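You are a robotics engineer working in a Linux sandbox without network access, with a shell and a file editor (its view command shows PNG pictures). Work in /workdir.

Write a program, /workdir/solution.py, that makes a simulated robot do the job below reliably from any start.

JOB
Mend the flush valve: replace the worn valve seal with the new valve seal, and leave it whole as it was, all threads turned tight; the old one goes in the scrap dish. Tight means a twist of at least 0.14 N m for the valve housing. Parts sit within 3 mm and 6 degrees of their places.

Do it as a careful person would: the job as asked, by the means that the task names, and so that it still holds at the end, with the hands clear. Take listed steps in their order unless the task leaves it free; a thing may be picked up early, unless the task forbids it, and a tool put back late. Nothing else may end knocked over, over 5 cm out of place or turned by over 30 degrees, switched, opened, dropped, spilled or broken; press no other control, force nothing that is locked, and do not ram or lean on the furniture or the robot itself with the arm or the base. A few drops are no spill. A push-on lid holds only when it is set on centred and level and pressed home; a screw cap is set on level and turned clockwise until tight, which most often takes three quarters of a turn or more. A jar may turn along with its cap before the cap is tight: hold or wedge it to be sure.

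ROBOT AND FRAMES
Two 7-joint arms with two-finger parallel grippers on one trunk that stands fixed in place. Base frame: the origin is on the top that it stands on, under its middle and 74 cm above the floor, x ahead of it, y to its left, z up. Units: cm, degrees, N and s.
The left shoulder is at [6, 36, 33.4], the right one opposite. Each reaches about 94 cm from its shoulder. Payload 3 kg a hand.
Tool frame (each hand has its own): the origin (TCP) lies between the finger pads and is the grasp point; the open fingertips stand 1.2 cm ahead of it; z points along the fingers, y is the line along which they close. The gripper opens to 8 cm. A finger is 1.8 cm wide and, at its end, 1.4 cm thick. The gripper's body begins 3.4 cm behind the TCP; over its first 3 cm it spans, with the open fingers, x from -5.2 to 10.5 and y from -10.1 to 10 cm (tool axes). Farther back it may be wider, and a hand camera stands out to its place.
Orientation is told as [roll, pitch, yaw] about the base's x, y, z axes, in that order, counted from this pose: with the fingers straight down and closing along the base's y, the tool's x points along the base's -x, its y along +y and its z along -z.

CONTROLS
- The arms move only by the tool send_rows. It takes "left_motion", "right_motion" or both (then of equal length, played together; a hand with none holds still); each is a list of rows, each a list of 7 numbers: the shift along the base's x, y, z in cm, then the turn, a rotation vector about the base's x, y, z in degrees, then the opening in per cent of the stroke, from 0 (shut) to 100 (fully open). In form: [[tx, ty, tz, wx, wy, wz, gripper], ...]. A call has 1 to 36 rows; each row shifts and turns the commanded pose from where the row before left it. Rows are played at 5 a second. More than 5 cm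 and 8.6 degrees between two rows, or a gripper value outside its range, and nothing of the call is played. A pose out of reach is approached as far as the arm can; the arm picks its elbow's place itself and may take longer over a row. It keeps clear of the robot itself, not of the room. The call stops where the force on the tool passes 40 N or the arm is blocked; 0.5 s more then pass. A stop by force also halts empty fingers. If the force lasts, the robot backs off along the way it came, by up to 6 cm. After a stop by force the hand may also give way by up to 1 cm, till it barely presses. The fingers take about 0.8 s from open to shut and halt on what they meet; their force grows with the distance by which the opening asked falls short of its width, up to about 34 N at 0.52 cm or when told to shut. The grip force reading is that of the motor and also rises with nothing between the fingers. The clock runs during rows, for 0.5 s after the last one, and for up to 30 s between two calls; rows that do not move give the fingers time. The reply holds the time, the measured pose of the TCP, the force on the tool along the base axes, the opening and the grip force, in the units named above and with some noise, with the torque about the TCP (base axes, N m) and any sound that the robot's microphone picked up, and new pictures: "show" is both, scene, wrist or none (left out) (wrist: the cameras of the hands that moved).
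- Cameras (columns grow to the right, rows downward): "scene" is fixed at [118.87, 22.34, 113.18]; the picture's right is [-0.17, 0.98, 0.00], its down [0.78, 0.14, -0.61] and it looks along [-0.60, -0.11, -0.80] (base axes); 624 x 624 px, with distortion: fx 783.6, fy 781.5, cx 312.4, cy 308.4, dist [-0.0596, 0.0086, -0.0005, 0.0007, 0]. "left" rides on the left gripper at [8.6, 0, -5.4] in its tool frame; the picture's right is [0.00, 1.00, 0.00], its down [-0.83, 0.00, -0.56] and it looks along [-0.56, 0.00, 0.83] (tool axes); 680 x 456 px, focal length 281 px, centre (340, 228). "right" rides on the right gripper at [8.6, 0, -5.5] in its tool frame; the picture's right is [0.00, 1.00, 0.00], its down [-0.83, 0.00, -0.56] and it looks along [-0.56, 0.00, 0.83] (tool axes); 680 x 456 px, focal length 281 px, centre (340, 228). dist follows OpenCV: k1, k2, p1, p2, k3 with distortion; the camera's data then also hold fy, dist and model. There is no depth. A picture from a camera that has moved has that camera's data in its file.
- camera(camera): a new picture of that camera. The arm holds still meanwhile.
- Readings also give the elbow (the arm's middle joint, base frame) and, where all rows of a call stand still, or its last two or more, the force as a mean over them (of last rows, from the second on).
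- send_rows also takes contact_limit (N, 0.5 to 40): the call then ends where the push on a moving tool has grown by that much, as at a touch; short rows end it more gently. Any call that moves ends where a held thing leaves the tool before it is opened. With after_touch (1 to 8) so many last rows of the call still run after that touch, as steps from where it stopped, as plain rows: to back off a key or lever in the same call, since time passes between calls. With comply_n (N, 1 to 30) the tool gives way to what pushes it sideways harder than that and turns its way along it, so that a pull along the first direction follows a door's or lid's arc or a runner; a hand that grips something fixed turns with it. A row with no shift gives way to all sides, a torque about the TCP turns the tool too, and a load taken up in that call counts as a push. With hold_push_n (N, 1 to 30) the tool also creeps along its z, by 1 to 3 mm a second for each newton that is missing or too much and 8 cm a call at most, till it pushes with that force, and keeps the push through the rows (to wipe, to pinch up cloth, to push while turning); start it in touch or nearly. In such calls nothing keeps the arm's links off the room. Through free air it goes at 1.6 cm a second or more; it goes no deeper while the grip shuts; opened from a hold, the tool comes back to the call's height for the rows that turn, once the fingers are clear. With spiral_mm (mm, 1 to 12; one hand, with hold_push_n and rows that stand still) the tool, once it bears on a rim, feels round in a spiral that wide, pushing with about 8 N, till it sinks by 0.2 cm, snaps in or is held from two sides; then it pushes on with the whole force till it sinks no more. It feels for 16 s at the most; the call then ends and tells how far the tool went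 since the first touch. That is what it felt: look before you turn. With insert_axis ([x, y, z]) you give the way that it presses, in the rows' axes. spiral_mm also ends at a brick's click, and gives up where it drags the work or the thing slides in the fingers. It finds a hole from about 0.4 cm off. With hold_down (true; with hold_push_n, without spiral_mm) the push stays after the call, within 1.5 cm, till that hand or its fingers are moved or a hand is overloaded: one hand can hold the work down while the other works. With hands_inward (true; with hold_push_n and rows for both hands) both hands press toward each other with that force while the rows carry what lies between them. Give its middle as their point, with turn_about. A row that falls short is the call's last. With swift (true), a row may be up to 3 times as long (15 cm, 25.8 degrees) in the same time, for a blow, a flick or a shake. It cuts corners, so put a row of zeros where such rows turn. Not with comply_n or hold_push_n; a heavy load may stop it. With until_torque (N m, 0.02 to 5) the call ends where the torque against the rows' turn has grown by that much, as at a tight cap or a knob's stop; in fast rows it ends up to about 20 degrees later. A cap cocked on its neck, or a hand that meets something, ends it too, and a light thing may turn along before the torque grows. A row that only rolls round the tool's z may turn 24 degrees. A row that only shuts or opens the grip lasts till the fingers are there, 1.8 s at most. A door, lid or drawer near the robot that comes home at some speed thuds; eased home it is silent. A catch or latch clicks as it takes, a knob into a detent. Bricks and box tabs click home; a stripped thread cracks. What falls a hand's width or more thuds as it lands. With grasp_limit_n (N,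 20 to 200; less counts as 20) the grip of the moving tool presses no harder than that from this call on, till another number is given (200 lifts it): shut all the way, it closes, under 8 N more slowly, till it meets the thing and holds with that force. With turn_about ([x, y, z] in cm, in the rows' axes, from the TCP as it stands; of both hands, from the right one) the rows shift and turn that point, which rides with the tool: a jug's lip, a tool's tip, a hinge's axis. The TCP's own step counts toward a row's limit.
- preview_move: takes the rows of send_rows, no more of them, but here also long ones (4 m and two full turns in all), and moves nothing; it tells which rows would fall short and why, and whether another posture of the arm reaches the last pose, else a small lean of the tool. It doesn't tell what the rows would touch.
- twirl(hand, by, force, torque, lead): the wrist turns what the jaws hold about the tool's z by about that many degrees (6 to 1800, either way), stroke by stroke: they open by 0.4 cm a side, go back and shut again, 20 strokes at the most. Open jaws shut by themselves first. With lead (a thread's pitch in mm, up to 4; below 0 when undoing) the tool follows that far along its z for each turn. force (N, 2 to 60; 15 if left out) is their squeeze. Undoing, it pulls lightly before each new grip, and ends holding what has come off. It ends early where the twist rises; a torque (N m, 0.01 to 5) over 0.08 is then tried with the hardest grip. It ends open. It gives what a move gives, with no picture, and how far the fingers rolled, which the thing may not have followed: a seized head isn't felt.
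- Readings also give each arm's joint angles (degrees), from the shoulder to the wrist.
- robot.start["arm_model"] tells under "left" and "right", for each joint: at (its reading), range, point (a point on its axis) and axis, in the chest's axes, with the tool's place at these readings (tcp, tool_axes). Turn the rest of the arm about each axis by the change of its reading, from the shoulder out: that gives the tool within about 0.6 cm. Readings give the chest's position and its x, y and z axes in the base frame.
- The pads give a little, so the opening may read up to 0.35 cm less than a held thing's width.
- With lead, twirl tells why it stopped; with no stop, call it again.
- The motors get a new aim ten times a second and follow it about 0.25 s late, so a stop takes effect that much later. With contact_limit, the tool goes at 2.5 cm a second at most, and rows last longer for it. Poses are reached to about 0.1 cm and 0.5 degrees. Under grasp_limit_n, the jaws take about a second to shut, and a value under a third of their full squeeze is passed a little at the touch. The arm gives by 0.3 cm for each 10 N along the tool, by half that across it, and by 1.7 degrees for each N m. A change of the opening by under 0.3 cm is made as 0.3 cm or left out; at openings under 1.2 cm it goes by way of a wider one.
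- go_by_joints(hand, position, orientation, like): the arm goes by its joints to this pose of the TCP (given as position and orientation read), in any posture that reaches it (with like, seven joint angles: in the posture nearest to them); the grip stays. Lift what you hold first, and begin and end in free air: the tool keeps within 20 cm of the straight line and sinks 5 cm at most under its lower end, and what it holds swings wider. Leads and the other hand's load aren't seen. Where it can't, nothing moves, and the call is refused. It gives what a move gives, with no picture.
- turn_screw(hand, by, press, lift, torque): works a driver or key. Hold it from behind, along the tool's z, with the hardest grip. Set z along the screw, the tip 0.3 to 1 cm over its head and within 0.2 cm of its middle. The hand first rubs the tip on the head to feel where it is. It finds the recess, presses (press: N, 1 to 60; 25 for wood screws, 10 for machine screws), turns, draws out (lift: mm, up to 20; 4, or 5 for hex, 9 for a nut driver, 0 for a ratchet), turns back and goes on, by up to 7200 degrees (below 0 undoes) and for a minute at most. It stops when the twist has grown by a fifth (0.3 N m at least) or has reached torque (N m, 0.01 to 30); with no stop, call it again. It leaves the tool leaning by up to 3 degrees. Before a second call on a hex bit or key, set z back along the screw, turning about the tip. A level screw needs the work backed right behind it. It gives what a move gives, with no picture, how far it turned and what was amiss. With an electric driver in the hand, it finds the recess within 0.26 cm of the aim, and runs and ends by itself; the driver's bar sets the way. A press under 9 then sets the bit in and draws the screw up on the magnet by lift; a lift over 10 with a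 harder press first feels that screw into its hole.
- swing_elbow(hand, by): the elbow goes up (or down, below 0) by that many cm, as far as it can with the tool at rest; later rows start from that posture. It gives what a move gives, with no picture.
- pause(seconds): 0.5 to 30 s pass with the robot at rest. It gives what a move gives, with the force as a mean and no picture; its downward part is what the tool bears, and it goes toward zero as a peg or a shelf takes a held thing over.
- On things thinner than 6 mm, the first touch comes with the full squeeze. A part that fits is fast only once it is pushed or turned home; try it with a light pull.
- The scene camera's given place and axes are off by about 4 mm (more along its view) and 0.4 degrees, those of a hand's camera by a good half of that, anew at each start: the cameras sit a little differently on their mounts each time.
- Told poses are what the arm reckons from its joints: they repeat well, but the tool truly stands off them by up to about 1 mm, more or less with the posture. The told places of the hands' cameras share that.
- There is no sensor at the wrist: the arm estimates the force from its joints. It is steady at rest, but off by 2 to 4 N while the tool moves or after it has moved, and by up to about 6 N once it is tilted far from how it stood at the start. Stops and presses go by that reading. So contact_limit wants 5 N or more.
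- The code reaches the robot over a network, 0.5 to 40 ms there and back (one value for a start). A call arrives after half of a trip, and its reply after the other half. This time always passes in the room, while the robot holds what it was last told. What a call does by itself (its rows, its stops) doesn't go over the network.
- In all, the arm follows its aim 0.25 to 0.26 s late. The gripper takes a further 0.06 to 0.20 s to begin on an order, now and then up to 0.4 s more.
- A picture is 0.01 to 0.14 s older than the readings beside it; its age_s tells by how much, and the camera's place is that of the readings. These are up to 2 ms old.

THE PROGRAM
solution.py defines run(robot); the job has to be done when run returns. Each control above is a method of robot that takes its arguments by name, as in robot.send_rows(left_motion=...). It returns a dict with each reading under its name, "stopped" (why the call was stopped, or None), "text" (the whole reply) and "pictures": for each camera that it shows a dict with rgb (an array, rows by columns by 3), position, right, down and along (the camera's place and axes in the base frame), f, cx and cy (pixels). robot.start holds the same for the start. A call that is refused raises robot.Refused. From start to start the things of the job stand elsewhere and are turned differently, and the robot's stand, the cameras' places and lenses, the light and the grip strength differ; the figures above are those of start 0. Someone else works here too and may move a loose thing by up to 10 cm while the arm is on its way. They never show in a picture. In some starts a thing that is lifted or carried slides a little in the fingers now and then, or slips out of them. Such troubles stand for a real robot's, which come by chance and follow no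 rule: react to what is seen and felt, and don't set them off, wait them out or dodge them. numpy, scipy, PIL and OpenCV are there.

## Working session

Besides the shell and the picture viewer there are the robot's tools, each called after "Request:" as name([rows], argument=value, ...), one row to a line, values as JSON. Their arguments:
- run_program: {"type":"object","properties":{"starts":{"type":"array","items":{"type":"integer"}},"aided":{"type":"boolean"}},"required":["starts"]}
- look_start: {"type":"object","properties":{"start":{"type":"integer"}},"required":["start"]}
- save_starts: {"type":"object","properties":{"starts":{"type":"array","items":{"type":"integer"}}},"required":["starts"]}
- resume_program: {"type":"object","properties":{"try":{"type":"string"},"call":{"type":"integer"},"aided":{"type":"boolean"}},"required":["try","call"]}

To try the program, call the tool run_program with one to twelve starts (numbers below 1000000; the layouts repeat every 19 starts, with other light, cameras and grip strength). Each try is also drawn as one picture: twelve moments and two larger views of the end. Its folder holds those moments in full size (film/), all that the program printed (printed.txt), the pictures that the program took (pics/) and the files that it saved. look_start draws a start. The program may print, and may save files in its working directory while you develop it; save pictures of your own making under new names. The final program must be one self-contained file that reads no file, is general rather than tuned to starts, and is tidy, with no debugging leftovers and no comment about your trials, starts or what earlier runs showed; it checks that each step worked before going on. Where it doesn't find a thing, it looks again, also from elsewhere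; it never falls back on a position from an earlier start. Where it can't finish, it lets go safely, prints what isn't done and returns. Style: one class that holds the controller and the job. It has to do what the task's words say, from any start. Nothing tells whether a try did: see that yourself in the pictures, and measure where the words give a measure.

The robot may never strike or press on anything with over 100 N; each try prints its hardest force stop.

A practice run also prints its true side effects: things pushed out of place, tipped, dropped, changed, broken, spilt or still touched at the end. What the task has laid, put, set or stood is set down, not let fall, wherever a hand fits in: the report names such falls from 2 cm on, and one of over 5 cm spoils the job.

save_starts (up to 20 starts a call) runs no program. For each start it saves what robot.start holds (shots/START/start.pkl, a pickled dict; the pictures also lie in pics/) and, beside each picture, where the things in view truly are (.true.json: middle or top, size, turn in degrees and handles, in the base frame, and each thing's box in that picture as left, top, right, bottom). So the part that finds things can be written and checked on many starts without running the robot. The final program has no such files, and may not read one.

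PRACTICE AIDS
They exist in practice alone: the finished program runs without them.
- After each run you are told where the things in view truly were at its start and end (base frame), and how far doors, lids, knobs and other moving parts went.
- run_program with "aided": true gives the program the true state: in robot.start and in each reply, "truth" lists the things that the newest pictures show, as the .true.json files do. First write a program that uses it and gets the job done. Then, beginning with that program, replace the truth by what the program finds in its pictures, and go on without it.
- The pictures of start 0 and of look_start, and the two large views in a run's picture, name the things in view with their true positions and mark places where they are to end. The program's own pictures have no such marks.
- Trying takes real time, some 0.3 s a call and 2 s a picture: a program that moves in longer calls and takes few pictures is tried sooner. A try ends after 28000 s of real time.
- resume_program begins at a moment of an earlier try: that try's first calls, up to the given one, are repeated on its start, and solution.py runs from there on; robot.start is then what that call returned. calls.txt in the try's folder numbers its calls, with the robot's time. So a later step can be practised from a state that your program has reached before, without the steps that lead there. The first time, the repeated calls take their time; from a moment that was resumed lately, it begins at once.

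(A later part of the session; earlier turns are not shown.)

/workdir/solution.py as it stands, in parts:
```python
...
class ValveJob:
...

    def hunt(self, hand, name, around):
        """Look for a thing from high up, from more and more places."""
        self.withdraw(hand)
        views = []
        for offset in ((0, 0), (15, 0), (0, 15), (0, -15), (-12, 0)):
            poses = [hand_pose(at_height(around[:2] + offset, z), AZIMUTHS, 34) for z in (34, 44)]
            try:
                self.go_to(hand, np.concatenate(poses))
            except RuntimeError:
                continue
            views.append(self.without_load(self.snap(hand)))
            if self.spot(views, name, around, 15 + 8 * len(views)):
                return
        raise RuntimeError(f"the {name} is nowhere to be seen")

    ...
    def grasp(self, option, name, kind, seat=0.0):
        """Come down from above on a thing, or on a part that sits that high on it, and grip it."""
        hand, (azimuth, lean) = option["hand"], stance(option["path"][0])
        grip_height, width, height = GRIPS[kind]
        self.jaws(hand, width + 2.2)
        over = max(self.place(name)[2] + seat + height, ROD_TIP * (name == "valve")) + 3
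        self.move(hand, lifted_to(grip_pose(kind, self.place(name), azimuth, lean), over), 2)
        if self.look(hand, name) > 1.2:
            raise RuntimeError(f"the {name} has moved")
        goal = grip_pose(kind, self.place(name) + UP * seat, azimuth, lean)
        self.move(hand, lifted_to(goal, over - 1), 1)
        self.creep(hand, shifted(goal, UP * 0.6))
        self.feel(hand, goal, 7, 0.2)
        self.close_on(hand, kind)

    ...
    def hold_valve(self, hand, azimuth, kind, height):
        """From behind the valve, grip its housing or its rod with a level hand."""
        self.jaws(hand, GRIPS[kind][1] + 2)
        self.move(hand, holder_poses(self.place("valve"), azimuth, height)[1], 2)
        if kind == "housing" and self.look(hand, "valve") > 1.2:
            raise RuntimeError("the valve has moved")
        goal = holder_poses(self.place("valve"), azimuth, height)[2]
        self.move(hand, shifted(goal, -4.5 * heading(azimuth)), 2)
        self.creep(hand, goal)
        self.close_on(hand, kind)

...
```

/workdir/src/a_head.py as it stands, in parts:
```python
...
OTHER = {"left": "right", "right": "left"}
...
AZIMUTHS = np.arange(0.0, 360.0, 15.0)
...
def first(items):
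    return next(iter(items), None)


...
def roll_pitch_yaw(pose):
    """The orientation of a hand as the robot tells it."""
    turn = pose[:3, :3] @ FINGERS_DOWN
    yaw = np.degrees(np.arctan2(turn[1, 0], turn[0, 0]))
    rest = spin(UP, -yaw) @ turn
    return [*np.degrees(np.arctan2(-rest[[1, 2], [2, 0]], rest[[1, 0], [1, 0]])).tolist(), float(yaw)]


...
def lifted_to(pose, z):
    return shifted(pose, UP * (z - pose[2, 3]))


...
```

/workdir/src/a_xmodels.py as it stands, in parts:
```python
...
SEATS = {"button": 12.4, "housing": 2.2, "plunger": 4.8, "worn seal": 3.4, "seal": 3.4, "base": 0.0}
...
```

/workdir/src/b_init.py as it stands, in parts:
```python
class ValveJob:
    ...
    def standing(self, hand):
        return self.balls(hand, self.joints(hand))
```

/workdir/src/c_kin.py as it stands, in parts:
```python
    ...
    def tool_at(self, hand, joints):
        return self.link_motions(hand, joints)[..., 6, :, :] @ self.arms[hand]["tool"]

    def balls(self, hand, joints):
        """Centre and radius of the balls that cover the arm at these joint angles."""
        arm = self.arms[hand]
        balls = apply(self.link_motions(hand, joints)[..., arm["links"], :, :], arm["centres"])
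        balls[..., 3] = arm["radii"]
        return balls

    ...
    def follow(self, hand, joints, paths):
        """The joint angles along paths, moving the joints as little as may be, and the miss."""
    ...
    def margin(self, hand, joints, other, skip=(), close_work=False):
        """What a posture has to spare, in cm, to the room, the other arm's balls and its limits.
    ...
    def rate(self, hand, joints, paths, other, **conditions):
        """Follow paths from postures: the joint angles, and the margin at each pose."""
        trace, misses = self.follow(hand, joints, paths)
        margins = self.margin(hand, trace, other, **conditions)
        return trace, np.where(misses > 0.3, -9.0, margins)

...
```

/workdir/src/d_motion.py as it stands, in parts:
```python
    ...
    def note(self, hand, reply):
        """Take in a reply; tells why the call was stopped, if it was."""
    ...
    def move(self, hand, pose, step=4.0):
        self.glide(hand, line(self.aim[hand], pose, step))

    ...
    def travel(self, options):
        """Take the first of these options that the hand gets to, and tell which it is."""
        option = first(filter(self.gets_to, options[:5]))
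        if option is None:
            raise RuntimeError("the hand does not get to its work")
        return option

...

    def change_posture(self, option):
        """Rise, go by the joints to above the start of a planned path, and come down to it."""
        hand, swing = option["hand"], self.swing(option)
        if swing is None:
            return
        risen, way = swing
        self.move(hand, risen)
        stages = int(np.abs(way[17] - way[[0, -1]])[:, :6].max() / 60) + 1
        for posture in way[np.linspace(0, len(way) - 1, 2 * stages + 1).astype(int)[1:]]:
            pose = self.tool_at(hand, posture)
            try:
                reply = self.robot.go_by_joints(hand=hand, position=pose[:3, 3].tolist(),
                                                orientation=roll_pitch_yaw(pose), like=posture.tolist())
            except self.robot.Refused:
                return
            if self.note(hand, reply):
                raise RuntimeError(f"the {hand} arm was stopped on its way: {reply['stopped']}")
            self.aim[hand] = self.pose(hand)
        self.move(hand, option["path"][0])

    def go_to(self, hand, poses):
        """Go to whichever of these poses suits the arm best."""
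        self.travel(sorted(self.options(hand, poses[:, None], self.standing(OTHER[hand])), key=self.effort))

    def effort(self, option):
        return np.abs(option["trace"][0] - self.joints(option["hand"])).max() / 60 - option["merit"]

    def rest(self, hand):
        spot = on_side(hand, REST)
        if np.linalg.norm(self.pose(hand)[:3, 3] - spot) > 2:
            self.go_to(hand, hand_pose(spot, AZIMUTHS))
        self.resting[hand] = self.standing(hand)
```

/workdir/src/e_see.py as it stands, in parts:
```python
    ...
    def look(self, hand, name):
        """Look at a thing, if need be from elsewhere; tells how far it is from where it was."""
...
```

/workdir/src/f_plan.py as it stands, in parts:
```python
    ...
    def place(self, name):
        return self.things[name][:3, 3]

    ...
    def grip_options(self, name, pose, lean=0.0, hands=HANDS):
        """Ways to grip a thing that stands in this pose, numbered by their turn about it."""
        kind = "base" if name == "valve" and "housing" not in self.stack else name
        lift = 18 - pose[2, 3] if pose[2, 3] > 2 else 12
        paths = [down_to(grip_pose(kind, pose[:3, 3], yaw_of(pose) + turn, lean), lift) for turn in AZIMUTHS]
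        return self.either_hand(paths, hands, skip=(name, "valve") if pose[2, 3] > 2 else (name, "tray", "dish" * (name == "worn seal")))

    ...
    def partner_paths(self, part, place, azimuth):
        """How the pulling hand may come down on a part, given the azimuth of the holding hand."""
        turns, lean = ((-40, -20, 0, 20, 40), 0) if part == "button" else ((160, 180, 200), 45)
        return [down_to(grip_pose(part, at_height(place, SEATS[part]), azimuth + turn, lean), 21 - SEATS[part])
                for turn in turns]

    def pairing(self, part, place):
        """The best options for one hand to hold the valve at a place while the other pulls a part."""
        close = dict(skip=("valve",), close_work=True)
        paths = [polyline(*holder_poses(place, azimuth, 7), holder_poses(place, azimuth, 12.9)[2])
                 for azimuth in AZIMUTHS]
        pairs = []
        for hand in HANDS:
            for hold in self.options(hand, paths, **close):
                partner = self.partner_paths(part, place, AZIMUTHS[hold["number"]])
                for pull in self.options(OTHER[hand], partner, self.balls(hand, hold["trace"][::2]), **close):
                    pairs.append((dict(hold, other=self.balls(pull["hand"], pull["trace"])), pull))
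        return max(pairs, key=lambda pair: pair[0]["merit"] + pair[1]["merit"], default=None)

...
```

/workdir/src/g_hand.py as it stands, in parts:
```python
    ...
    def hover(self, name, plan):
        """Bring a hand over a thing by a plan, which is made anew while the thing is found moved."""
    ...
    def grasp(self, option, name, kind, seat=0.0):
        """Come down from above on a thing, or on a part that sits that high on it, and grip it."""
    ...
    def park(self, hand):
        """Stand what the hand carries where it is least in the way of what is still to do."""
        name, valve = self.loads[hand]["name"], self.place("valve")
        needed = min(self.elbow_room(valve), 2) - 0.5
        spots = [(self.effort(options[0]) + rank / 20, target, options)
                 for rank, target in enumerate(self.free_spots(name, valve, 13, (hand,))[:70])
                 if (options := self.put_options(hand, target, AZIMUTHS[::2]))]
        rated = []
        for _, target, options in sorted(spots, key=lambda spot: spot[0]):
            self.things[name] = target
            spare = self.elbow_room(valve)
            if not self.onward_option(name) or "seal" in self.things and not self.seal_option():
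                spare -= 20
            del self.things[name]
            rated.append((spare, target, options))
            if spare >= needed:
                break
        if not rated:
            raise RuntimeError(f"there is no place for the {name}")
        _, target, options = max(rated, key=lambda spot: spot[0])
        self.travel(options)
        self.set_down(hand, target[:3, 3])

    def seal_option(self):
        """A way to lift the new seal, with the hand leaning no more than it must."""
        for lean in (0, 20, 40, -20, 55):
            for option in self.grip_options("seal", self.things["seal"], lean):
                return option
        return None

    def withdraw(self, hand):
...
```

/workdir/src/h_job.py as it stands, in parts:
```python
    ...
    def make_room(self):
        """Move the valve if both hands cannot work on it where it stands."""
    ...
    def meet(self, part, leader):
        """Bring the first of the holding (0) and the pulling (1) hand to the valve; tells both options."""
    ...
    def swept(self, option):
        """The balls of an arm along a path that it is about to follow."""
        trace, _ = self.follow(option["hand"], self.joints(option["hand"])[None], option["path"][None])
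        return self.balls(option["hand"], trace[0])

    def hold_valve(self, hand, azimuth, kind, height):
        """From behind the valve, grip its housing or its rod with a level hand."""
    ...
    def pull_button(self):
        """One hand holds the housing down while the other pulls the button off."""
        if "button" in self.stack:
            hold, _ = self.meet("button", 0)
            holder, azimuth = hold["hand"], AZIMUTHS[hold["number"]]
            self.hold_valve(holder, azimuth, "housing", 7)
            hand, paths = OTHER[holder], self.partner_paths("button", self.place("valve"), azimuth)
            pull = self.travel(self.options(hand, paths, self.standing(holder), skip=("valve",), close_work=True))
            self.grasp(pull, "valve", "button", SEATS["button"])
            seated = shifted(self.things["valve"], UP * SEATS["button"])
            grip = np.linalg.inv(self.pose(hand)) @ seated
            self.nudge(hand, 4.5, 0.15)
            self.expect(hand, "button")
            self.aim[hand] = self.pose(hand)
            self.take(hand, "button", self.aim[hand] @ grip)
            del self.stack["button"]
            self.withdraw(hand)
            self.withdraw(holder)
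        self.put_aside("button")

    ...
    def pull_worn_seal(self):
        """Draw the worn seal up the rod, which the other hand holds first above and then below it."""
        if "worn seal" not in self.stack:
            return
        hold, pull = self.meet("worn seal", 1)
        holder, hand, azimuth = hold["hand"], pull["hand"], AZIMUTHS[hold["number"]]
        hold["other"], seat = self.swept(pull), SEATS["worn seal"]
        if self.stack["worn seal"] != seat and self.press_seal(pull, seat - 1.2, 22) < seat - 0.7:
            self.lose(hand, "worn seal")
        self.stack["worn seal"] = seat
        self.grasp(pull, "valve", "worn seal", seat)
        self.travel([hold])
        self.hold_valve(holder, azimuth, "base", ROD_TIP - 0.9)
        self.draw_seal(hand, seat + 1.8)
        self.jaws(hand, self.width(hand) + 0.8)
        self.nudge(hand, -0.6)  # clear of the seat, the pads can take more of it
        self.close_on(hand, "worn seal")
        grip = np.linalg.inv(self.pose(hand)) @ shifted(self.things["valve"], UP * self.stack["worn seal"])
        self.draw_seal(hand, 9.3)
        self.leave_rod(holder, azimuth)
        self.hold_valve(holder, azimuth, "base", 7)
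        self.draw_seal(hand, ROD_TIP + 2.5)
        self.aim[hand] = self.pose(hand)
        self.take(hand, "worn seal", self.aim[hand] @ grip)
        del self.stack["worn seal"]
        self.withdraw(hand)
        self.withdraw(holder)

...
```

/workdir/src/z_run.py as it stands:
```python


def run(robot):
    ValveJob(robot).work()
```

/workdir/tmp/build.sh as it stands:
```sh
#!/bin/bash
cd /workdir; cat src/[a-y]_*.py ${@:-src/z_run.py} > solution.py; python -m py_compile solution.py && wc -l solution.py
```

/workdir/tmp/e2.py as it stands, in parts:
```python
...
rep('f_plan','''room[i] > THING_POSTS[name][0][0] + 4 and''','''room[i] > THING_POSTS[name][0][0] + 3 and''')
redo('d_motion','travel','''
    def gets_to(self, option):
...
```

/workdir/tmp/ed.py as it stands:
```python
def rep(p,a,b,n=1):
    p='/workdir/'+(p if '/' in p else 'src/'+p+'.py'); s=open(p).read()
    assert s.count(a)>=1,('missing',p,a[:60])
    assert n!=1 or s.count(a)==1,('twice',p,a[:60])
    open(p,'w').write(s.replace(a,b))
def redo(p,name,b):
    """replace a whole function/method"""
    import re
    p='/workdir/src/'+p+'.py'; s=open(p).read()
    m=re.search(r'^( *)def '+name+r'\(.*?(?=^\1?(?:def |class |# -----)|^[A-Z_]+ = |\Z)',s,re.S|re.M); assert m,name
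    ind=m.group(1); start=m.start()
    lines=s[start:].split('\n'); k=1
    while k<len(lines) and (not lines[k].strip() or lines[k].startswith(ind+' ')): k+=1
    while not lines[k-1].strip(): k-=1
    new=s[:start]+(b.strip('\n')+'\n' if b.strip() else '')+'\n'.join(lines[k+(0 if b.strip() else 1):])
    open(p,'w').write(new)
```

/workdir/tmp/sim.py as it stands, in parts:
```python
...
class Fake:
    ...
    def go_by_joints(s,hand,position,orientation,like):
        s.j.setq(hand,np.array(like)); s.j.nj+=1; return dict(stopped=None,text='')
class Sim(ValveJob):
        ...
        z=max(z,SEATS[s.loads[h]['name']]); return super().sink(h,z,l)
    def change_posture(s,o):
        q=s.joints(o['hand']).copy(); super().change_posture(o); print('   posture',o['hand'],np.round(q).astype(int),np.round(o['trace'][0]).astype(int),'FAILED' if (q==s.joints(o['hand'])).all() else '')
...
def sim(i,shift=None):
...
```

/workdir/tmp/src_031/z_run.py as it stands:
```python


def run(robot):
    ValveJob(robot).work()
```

```bash
cd /workdir && cat > tmp/e3.py <<'E'
import sys; sys.path.insert(0,'tmp')
from ed import *
redo('d_motion','swing','''
    def clear_reach(self, hand, begins, ends, needed, lowest):
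        """Which share of each straight way by the joints is safe, from its beginning on."""
        ways = np.linspace(begins, ends, 25, axis=1)[:, 1:]
        tools = self.tool_at(hand, ways)
        safe = self.margin(hand, ways, self.standing(OTHER[hand])) >= needed
        safe &= (tools[..., 2, 3] >= lowest) & (tools[..., 2, 2] < 0.3)
        if self.loads[hand]:
            safe &= (tools @ self.loads[hand]["grip"])[..., 2, 2] > 0.6
        return np.logical_and.accumulate(safe, 1).mean(1)

    def swing(self, hand, ends, needed, lowest):
        """Postures that lead safely from one end to the other, by two random trees that meet."""
        trees = [[[end]] for end in ends]
        for turn in range(30):
            growing, facing = trees[turn % 2], trees[1 - turn % 2][-30:]
            goals = [way[-1] for way in facing] + list(self.dice.normal(ends.mean(0), 15 + 2 * turn, (30, 7)))
            tips = np.array([way[-1] for way in growing])
            nearest = np.linalg.norm(tips[:, None] - goals, axis=2).argmin(0)
            shares = self.clear_reach(hand, tips[nearest], goals, needed, lowest)
            ways = [growing[i] + rest[::-1] for i, rest, share in zip(nearest, facing, shares) if share == 1]
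            if ways:
                way = min(ways, key=lambda way: np.abs(np.diff(way, axis=0)).max(1).sum())
                return way[::-1] if turn % 2 else way
            growing += [growing[i] + [tips[i] + (share - 0.08) * (goal - tips[i])]
                        for i, goal, share in zip(nearest, goals, shares) if share > 0.15]
        return []
''')
redo('d_motion','change_posture','''
    def change_posture(self, option):
        """Rise, go by the joints to above the start of a planned path, and come down to it."""
        hand, goal = option["hand"], option["path"][0]
        rises = np.array([[lifted_to(pose, z) for z in np.linspace(pose[2, 3], 58, 12)]
                          for pose in (self.aim[hand], goal)])
        joints = np.array([self.joints(hand), option["trace"][0]])
        trace, margins = self.rate(hand, joints, rises, self.standing(OTHER[hand]))
        fine = np.minimum.accumulate(margins, 1) >= np.minimum(margins[:, :1] - 0.5, 0)
        ends = (0, 1), np.where(fine, np.minimum(margins, 3) - abs(rises[..., 2, 3] - 46) / 15, -99).argmax(1)
        way = self.swing(hand, trace[ends], min(margins[ends].min() - 0.3, 1.5),
                         min(rises[ends][:, 2, 3].min() - 2, 22))
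        if not way:
            return
        self.move(hand, rises[ends][0])
        for begin, end in zip(way, way[1:]):
            for posture in np.linspace(begin, end, int(np.abs(end - begin)[:6].max() / 60) + 2)[1:]:
                pose = self.tool_at(hand, posture)
                try:
                    reply = self.robot.go_by_joints(hand=hand, position=pose[:3, 3].tolist(),
                                                    orientation=roll_pitch_yaw(pose), like=posture.tolist())
                except self.robot.Refused:
                    return
                if self.note(hand, reply):
                    raise RuntimeError(f"the {hand} arm was stopped on its way: {reply['stopped']}")
                self.aim[hand] = self.pose(hand)
        self.move(hand, goal)
''')
redo('g_hand','seal_option','''
    def seal_option(self):
        """A way to lift the new seal, with the hand leaning no more than it must."""
        options = [(self.effort(option) + abs(lean) / 20, option) for lean in (0, 20, 35, 48, -20)
                   for option in self.grip_options("seal", self.things["seal"], lean)[:1]]
        return min(options, key=lambda item: item[0])[1] if options else None
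''')
E
python3 tmp/e3.py; cat > tmp/sims.sh <<'E'
#!/bin/bash
cd /workdir; export OMP_NUM_THREADS=1 OPENBLAS_NUM_THREADS=1
(python3 tmp/sim.py ${1:-0 1 2 3 4 5 6 7 8} > tmp/s1.txt 2>&1 &  python3 tmp/sim.py ${2:-9 10 11 12 13 14 15 16 17 18} > tmp/s2.txt 2>&1; wait); cat tmp/s1.txt tmp/s2.txt | grep -v "posture.*\] $" | uniq | cut -c1-160 | awk '/^   down/{printf "%s;", $0; next} {print}' | sed 's/  */ /g; s/ lean 0//g; s/down //g'
E
chmod +x tmp/sims.sh; tmp/sims.sh
```

```text
START 0 [41.5 8.8] 1.7
 button left [62. 6.]; housing right [54. -2.]; plunger right [63. 15.]; worn seal left [54. 26.] lean 45; seal left [ 38. -10.] lean 48; done 30 s rows 1603 joint moves 8
START 1 [33.9 -1.1] 2.2
 button left [ 48. -15.]; housing right [ 38. -21.]; plunger right [20. -2.]; worn seal right [60. 22.] lean 45; done 43 s rows 1568 joint moves 9
START 2 [ 8.9 19.1] -1.0
 valve right [ 32. -32.] lean 45; button left [24. 2.]; housing left [48. 34.]; plunger left [63. 42.]; worn seal left [ 20. -15.] lean 45; seal right [21. 14.] lean 35; posture left [-39 22 93 156 -43 34 -27] [-38 25 92 155 -46 35 -25] FAILED
 posture left [-38 23 93 155 -45 34 -11] [-38 26 92 155 -48 36 -9] FAILED
 valve right [ 9. 19.] lean 60; done 24 s rows 2068 joint moves 34
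START 3 [43. 8.6] 0.7
 button left [60. -2.]; housing right [ 46. -15.]; plunger right [68. 9.]; posture left [-53 -37 -4 135 -2 82 -40] [ 80 36 -8 105 -52 112 -33] FAILED
Setback: the hand does not get to its work
 valve right [ 33. -30.] lean 30; worn seal left [59. 24.] lean 45; valve left [43. 9.] lean 15; done 22 s rows 1779 joint moves 8
START 4 [40.2 -4.9] 3.2
 button left [56. 8.]; housing left [ 33. -27.]; plunger left [60. -3.]; worn seal left [65. 28.] lean 45; done 12 s rows 1560 joint moves 2
START 5 [ 6.6 16.7] -1.0
 valve right [ 36. -34.] lean 30; button left [ 50. -27.]; housing left [ 58. -20.]; plunger left [ 33. -21.]; worn seal left [ 18. -19.] lean 45; seal right [20. 4.] lean 48; valve left [ 7. 17.] lean 60; done 28 s rows 1812 joint moves 19
START 6 [42.5 -4.5] 2.5
 button left [57. 9.]; housing left [60. -3.]; plunger left [ 33. -30.]; worn seal left [65. 29.] lean 45; done 14 s rows 1464 joint moves 4
START 7 [ 49. -17.7] 2.7
 button right [54. 2.]; housing right [ 58. -48.]; plunger right [ 63. -30.]; worn seal right [40. 25.] lean 45; done 14 s rows 1485 joint moves 0
START 8 [53. 8.9] 2.9
 button left [54. -9.]; housing right [27. 0.]; plunger right [69. 8.]; worn seal left [62. 28.] lean 45; done 30 s rows 1622 joint moves 8
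START 9 [35.5 3.4] 0.1
 valve right [40. -2.]; button left [64. 3.]; housing right [64. 12.]; plunger right [56. -3.]; worn seal left [52. 20.] lean 45; seal left [ 38. -21.] lean 35; valve right [35. 3.]; done 28 s rows 1771 joint moves 6
START 10 [40.9 5.9] 2.9
 button left [62. 6.]; housing right [21. 4.]; plunger right [54. 12.]; worn seal left [57. 26.] lean 45; done 30 s rows 1600 joint moves 4
START 11 [ 52.6 -14.7] 2.8
 button right [ 63. -45.]; housing right [ 63. -30.]; plunger right [ 54. -58.]; worn seal right [44. 15.] lean 45; done 15 s rows 1492 joint moves 0
START 12 [38.7 10.5] -1.0
 valve right [42. 0.]; button left [64. 6.]; housing left [58. -4.]; plunger left [ 30. -33.]; worn seal left [60. 28.] lean 45; valve right [39. 10.]; done 21 s rows 1679 joint moves 4
START 13 [43.9 1. ] 2.9
 button left [ 32. -20.]; housing left [62. -2.]; plunger right [69. 12.]; worn seal left [55. 17.] lean 45; seal left [52. 38.] lean 35; done 20 s rows 1629 joint moves 11
START 14 [48.2 -7.8] 4.8
 button right [ 64. -20.]; housing right [39. 9.]; plunger left [ 51. -22.]; worn seal right [21. 4.] lean 45; done 10 s rows 1678 joint moves 0
START 15 [21.4 17.6] -1.0
 valve right [ 42. -24.]; button left [30. -6.]; housing left [20. 0.]; plunger left [ 57. -21.]; worn seal left [ 19. -19.] lean 45; seal left [64. 45.] lean 48; valve right [21. 18.] lean 15; done 29 s rows 1888 joint moves 15
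START 16 [ 49.8 -15.3] 3.5
 button left [60. 2.]; housing left [63. 15.]; plunger left [48. 6.]; worn seal left [47. 26.] lean 45; done 11 s rows 1520 joint moves 0
START 17 [53.4 8.1] 2.8
 button left [ 51. -12.]; housing right [32. 3.]; plunger right [69. 6.]; worn seal left [63. 30.] lean 45; done 22 s rows 1582 joint moves 5
START 18 [27.8 3.7] -1.0
 valve right [42. 0.]; button left [ 34. -18.]; housing left [62. 6.]; plunger left [74. 18.]; worn seal left [55. 28.] lean 45; seal left [ 26. -30.] lean 35; valve left [28. 4.] lean 45; done 19 s rows 1807 joint moves 6
```

```bash
cd /workdir && cat > tmp/e4.py <<'E'
import sys; sys.path.insert(0,'tmp')
from ed import *
rep('g_hand','abs(lean) / 20','abs(lean) / 10')
redo('h_job','meet','''
    def meet(self, part):
        """Bring the hand that is to hold the valve near it while a part is pulled off.

        Tells that hand, its azimuth, and the balls of its arm along the way that it is to go.
        """
        def plan():
            self.make_room()
            return first(self.pairing(part, self.place("valve")) or ())

        hold = self.hover("valve", plan)
        holder = hold["hand"]
        trace, _ = self.follow(holder, self.joints(holder)[None], hold["path"][None])
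        return holder, AZIMUTHS[hold["number"]], self.balls(holder, trace[0])

    def join(self, hand, part, azimuth, other):
        """Bring the pulling hand over a part, clear of the holding arm; tells its option."""
        paths = self.partner_paths(part, self.place("valve"), azimuth)
        return self.travel(self.options(hand, paths, other, skip=("valve",), close_work=True))
''')
redo('h_job','swept','')
rep('h_job','''            hold, _ = self.meet("button", 0)
            holder, azimuth = hold["hand"], AZIMUTHS[hold["number"]]
            self.hold_valve(holder, azimuth, "housing", 7)
            hand, paths = OTHER[holder], self.partner_paths("button", self.place("valve"), azimuth)
            pull = self.travel(self.options(hand, paths, self.standing(holder), skip=("valve",), close_work=True))
            self.grasp(pull, "valve", "button", SEATS["button"])
''','''            holder, azimuth, _ = self.meet("button")
            self.hold_valve(holder, azimuth, "housing", 7)
            hand = OTHER[holder]
            pull = self.join(hand, "button", azimuth, self.standing(holder))
            self.grasp(pull, "valve", "button", SEATS["button"])
''')
rep('h_job','''        hold, pull = self.meet("worn seal", 1)
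        holder, hand, azimuth = hold["hand"], pull["hand"], AZIMUTHS[hold["number"]]
        hold["other"], seat = self.swept(pull), SEATS["worn seal"]
''','''        holder, azimuth, swept = self.meet("worn seal")
        hand, seat = OTHER[holder], SEATS["worn seal"]
        pull = self.join(hand, "worn seal", azimuth, swept)
        self.look(hand, "valve")
''')
rep('h_job','''        self.travel([hold])
''','')
rep('f_plan','''                    pairs.append((dict(hold, other=self.balls(pull["hand"], pull["trace"])), pull))
''','''                    pairs.append((dict(hold, other=self.balls(pull["hand"], pull["trace"])), pull))
''')
E
python3 tmp/e4.py; tmp/sims.sh | grep -v "^ button.*done\|^ valve.*done"
```

```text
START 0 [41.5 8.8] 1.7
START 1 [33.9 -1.1] 2.2
START 2 [ 8.9 19.1] -1.0
 valve right [ 32. -32.] lean 45; button left [24. 2.]; housing left [48. 34.]; plunger left [63. 42.]; worn seal left [ 20. -15.] lean 45; seal right [21. 14.] lean -20; posture left [-39 22 93 156 -43 34 -27] [-38 25 92 155 -46 35 -25] FAILED
 posture left [-38 23 93 155 -45 34 -11] [-38 26 92 155 -48 36 -9] FAILED
START 3 [43. 8.6] 0.7
START 4 [40.2 -4.9] 3.2
START 5 [ 6.6 16.7] -1.0
START 6 [42.5 -4.5] 2.5
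START 7 [ 49. -17.7] 2.7
START 8 [53. 8.9] 2.9
START 9 [35.5 3.4] 0.1
START 10 [40.9 5.9] 2.9
START 11 [ 52.6 -14.7] 2.8
START 12 [38.7 10.5] -1.0
START 13 [43.9 1. ] 2.9
START 14 [48.2 -7.8] 4.8
START 15 [21.4 17.6] -1.0
START 16 [ 49.8 -15.3] 3.5
START 17 [53.4 8.1] 2.8
START 18 [27.8 3.7] -1.0
```

```bash
cd /workdir && cat > tmp/e5.py <<'E'
import sys; sys.path.insert(0,'tmp')
from ed import *
rep('e_see','''    def hunt(self''','''    def confirm(self, hand, name):
        if self.look(hand, name) > 1.2:
            raise RuntimeError(f"the {name} has moved")

    def hunt(self''')
rep('g_hand','''        if self.look(hand, name) > 1.2:
            raise RuntimeError(f"the {name} has moved")
''','''        self.confirm(hand, name)
''')
rep('h_job','''        if kind == "housing" and self.look(hand, "valve") > 1.2:
            raise RuntimeError("the valve has moved")
''','''        if kind == "housing":
            self.confirm(hand, "valve")
''')
rep('h_job','''swept)
        self.look(hand, "valve")
''','''swept)
        self.confirm(hand, "valve")
''')
E
python3 tmp/e5.py; tmp/build.sh dev/d1.py; python3 -c "import ast;ast.parse(open('solution.py').read())"
```

```text
1674 solution.py
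```

Request:
run_program(starts=[1,2,7,14,5,15], aided=true)

```text
start 1: the program ran to its end; ended at 776 s after 455 calls; force stops 0; side effects: none; picture: runs/032_start1/film.png
truly, at the start (base frame, cm): valve base middle [34.0, -1.1, 6.9], turned 23.0 degrees; new valve seal middle [20.2, -15.6, 1.1], turned 16.0 degrees; valve housing middle [34.0, -1.1, 7.3], turned 23.0 degrees; flush button middle [34.0, -1.1, 13.4], turned 23.0 degrees; scrap dish top [59.7, 22.8, 0.4], turned -121.0 degrees; scrap dish middle [59.7, 22.8, 1.1], turned 59.0 degrees; valve leaflet middle [25.1, 22.1, 13.3], turned 32.0 degrees
truly, at the end (base frame, cm): valve base middle [34.3, -1.1, 6.9], turned 10.0 degrees; valve housing middle [34.3, -1.1, 7.3], turned 47.0 degrees; flush button middle [34.3, -1.1, 13.4], turned 10.0 degrees; worn valve seal middle [59.6, 22.0, 1.1], turned 110.0 degrees; scrap dish top [59.3, 22.9, 0.4], turned -122.0 degrees

start 2: the program ran to its end; ended at 720 s after 407 calls; force stops 0; side effects: fv seal is still touched; picture: runs/032_start2/film.png
truly, at the start (base frame, cm): valve base middle [9.1, 18.9, 6.9], turned -55.0 degrees; new valve seal middle [22.7, 36.3, 1.1], turned -78.0 degrees; valve housing middle [9.1, 18.9, 7.3], turned -55.0 degrees; flush button middle [9.1, 18.9, 13.4], turned -55.0 degrees; scrap dish top [19.9, -15.8, 0.4], turned 70.0 degrees; yellow t-shirt middle [40.9, 65.0, 4.2], its own corners (two of the hem, then the upper outer ends) [[40.8, 72.3, 0.5], [42.3, 65.0, 0.5], [31.5, 59.6, 0.5], [49.4, 69.9, 0.5]], the middle of its top edge [40.0, 57.0, 1.1], 19% lying open; small washing basket middle [41.0, 65.0, 4.3], turned -180.0 degrees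; valve leaflet middle [45.5, -0.9, 13.3], turned -76.0 degrees; spares tray middle [22.7, 36.3, 0.6], turned -78.0 degrees
truly, at the end (base frame, cm): valve base middle [24.5, -32.4, 6.9], turned -44.0 degrees; new valve seal middle [31.3, -31.7, 18.8], turned 70.0 degrees; valve plunger middle [48.0, 39.2, 3.2], turned 1.0 degrees; valve float middle [47.9, 39.1, 1.8], turned 1.0 degrees; flush button middle [24.0, 1.5, 1.0], turned -59.0 degrees; worn valve seal middle [20.2, -15.1, 1.1], turned -69.0 degrees; scrap dish top [20.0, -15.8, 0.4], turned 70.0 degrees; scrap dish middle [20.0, -15.8, 1.1], turned -110.0 degrees; valve leaflet middle [45.5, -0.9, 13.3], turned -76.0 degrees; cabin tray middle [16.5, -38.5, -19.4], turned -90.0 degrees
FAILED put the new seal on

start 7: the program ran to its end; ended at 568 s after 308 calls; force stops 3, the hardest at 50 N; side effects: fv seal is still touched; picture: runs/032_start7/film.png
truly, at the start (base frame, cm): valve base middle [49.1, -17.4, 6.9], turned 92.0 degrees; new valve seal middle [44.1, -32.6, 1.1], turned 105.0 degrees; valve housing middle [49.1, -17.4, 7.3], turned 92.0 degrees; flush button middle [49.1, -17.4, 13.4], turned 92.0 degrees; scrap dish top [39.8, 26.0, 0.4], turned -125.0 degrees; scrap dish middle [39.8, 26.0, 1.1], turned 55.0 degrees; spares tray middle [44.1, -32.6, 0.6], turned 105.0 degrees
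truly, at the end (base frame, cm): valve base middle [49.9, -17.8, 6.9], turned 96.0 degrees; new valve seal middle [49.0, -16.1, 19.1], turned -177.0 degrees; valve plunger middle [62.9, -7.5, 3.2], turned 120.0 degrees; valve float middle [62.9, -7.5, 1.8], turned 120.0 degrees; valve housing middle [58.4, -48.0, 5.1], turned 141.0 degrees; flush button middle [53.9, 1.4, 1.0], turned 90.0 degrees; worn valve seal middle [39.7, 25.1, 1.1], turned -110.0 degrees; scrap dish top [39.4, 26.4, 0.4], turned -125.0 degrees; spares tray middle [44.1, -32.6, 0.6], turned 105.0 degrees; valve leaflet middle [20.9, -5.5, 13.3], turned 95.0 degrees
FAILED put the new seal on

start 14: the program ran to its end; ended at 756 s after 447 calls; force stops 0; side effects: none; picture: runs/032_start14/film.png
truly, at the start (base frame, cm): valve base middle [48.3, -7.7, 6.9], turned 98.0 degrees; new valve seal middle [53.0, -37.9, 1.1], turned 119.0 degrees; valve housing middle [48.3, -7.7, 7.3], turned 98.0 degrees; flush button middle [48.3, -7.7, 13.4], turned 98.0 degrees; scrap dish top [20.4, 3.2, 0.4], turned -41.0 degrees; spares tray middle [53.0, -37.9, 0.6], turned 119.0 degrees; valve leaflet middle [19.1, -23.1, 13.3], turned 135.0 degrees
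truly, at the end (base frame, cm): valve base middle [48.2, -8.1, 6.9], turned 97.0 degrees; valve housing middle [48.2, -8.1, 7.3], turned 134.0 degrees; flush button middle [48.2, -8.1, 13.4], turned 97.0 degrees; worn valve seal middle [20.0, 3.7, 1.1], turned -72.0 degrees; scrap dish top [20.1, 3.4, 0.4], turned -41.0 degrees

start 5: the program ran to its end; ended at 150 s after 71 calls; force stops 0; side effects: fv housing is still touched; picture: runs/032_start5/film.png
truly, at the start (base frame, cm): valve base middle [6.8, 16.5, 6.9], turned -104.0 degrees; new valve seal middle [19.9, 40.4, 1.1], turned -77.0 degrees; valve housing middle [6.8, 16.5, 7.3], turned -104.0 degrees; flush button middle [6.8, 16.5, 13.4], turned -104.0 degrees; scrap dish top [17.9, -19.9, 0.4], turned 127.0 degrees; valve leaflet middle [45.5, 12.2, 13.3], turned -110.0 degrees; yellow t-shirt middle [40.9, 64.9, 4.2], its own corners (two of the hem, then the upper outer ends) [[40.9, 72.3, 0.5], [42.3, 65.0, 0.5], [31.6, 59.6, 0.5], [49.4, 69.9, 0.5]], the middle of its top edge [40.0, 57.0, 1.1], 19% lying open; small washing basket middle [41.0, 65.0, 4.3], turned 180.0 degrees
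truly, at the end (base frame, cm): valve base middle [35.2, -36.2, 25.9], turned -12.0 degrees; new valve seal middle [19.9, 40.4, 1.1], turned -77.0 degrees; valve housing middle [35.3, -36.1, 26.3], turned -12.0 degrees; flush button middle [36.7, -35.9, 32.2], turned -12.0 degrees; scrap dish top [17.9, -19.9, 0.4], turned 127.0 degrees; scrap dish middle [17.9, -19.9, 1.1], turned -53.0 degrees; yellow t-shirt middle [40.9, 64.9, 4.2], its own corners (two of the hem, then the upper outer ends) [[40.9, 72.3, 0.5], [42.3, 65.0, 0.5], [31.6, 59.6, 0.5], [49.4, 69.9, 0.5]], the middle of its top edge [40.0, 57.0, 1.1], 19% lying open
FAILED pull the button off

start 15: the program ran to its end; ended at 956 s after 551 calls; force stops 2, the hardest at 40 N; side effects: none; picture: runs/032_start15/film.png
truly, at the start (base frame, cm): valve base middle [21.4, 17.5, 6.9], turned -158.0 degrees; new valve seal middle [20.4, 42.4, 1.1], turned -123.0 degrees; valve housing middle [21.4, 17.5, 7.3], turned -158.0 degrees; flush button middle [21.4, 17.5, 13.4], turned -158.0 degrees; scrap dish top [18.2, -19.7, 0.4], turned 88.0 degrees; valve leaflet middle [45.8, 14.4, 13.3], turned -72.0 degrees; spares tray middle [20.4, 42.4, 0.6], turned -123.0 degrees; yellow t-shirt middle [40.9, 64.9, 4.2], its own corners (two of the hem, then the upper outer ends) [[40.9, 72.3, 0.5], [42.3, 65.0, 0.5], [31.6, 59.6, 0.5], [49.4, 69.9, 0.5]], the middle of its top edge [40.0, 57.0, 1.1], 19% lying open; small washing basket middle [41.0, 65.0, 4.3], turned 180.0 degrees
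truly, at the end (base frame, cm): valve base middle [21.4, 17.5, 6.9], turned -158.0 degrees; valve housing middle [21.4, 17.5, 7.3], turned -137.0 degrees; flush button middle [21.4, 17.5, 13.4], turned -162.0 degrees; worn valve seal middle [18.7, -19.1, 1.1], turned 115.0 degrees; scrap dish top [18.0, -19.8, 0.4], turned 88.0 degrees; yellow t-shirt middle [40.9, 64.9, 4.2], its own corners (two of the hem, then the upper outer ends) [[40.9, 72.3, 0.5], [42.3, 65.0, 0.5], [31.6, 59.6, 0.5], [49.4, 69.9, 0.5]], the middle of its top edge [40.0, 57.0, 1.1], 19% lying open
```

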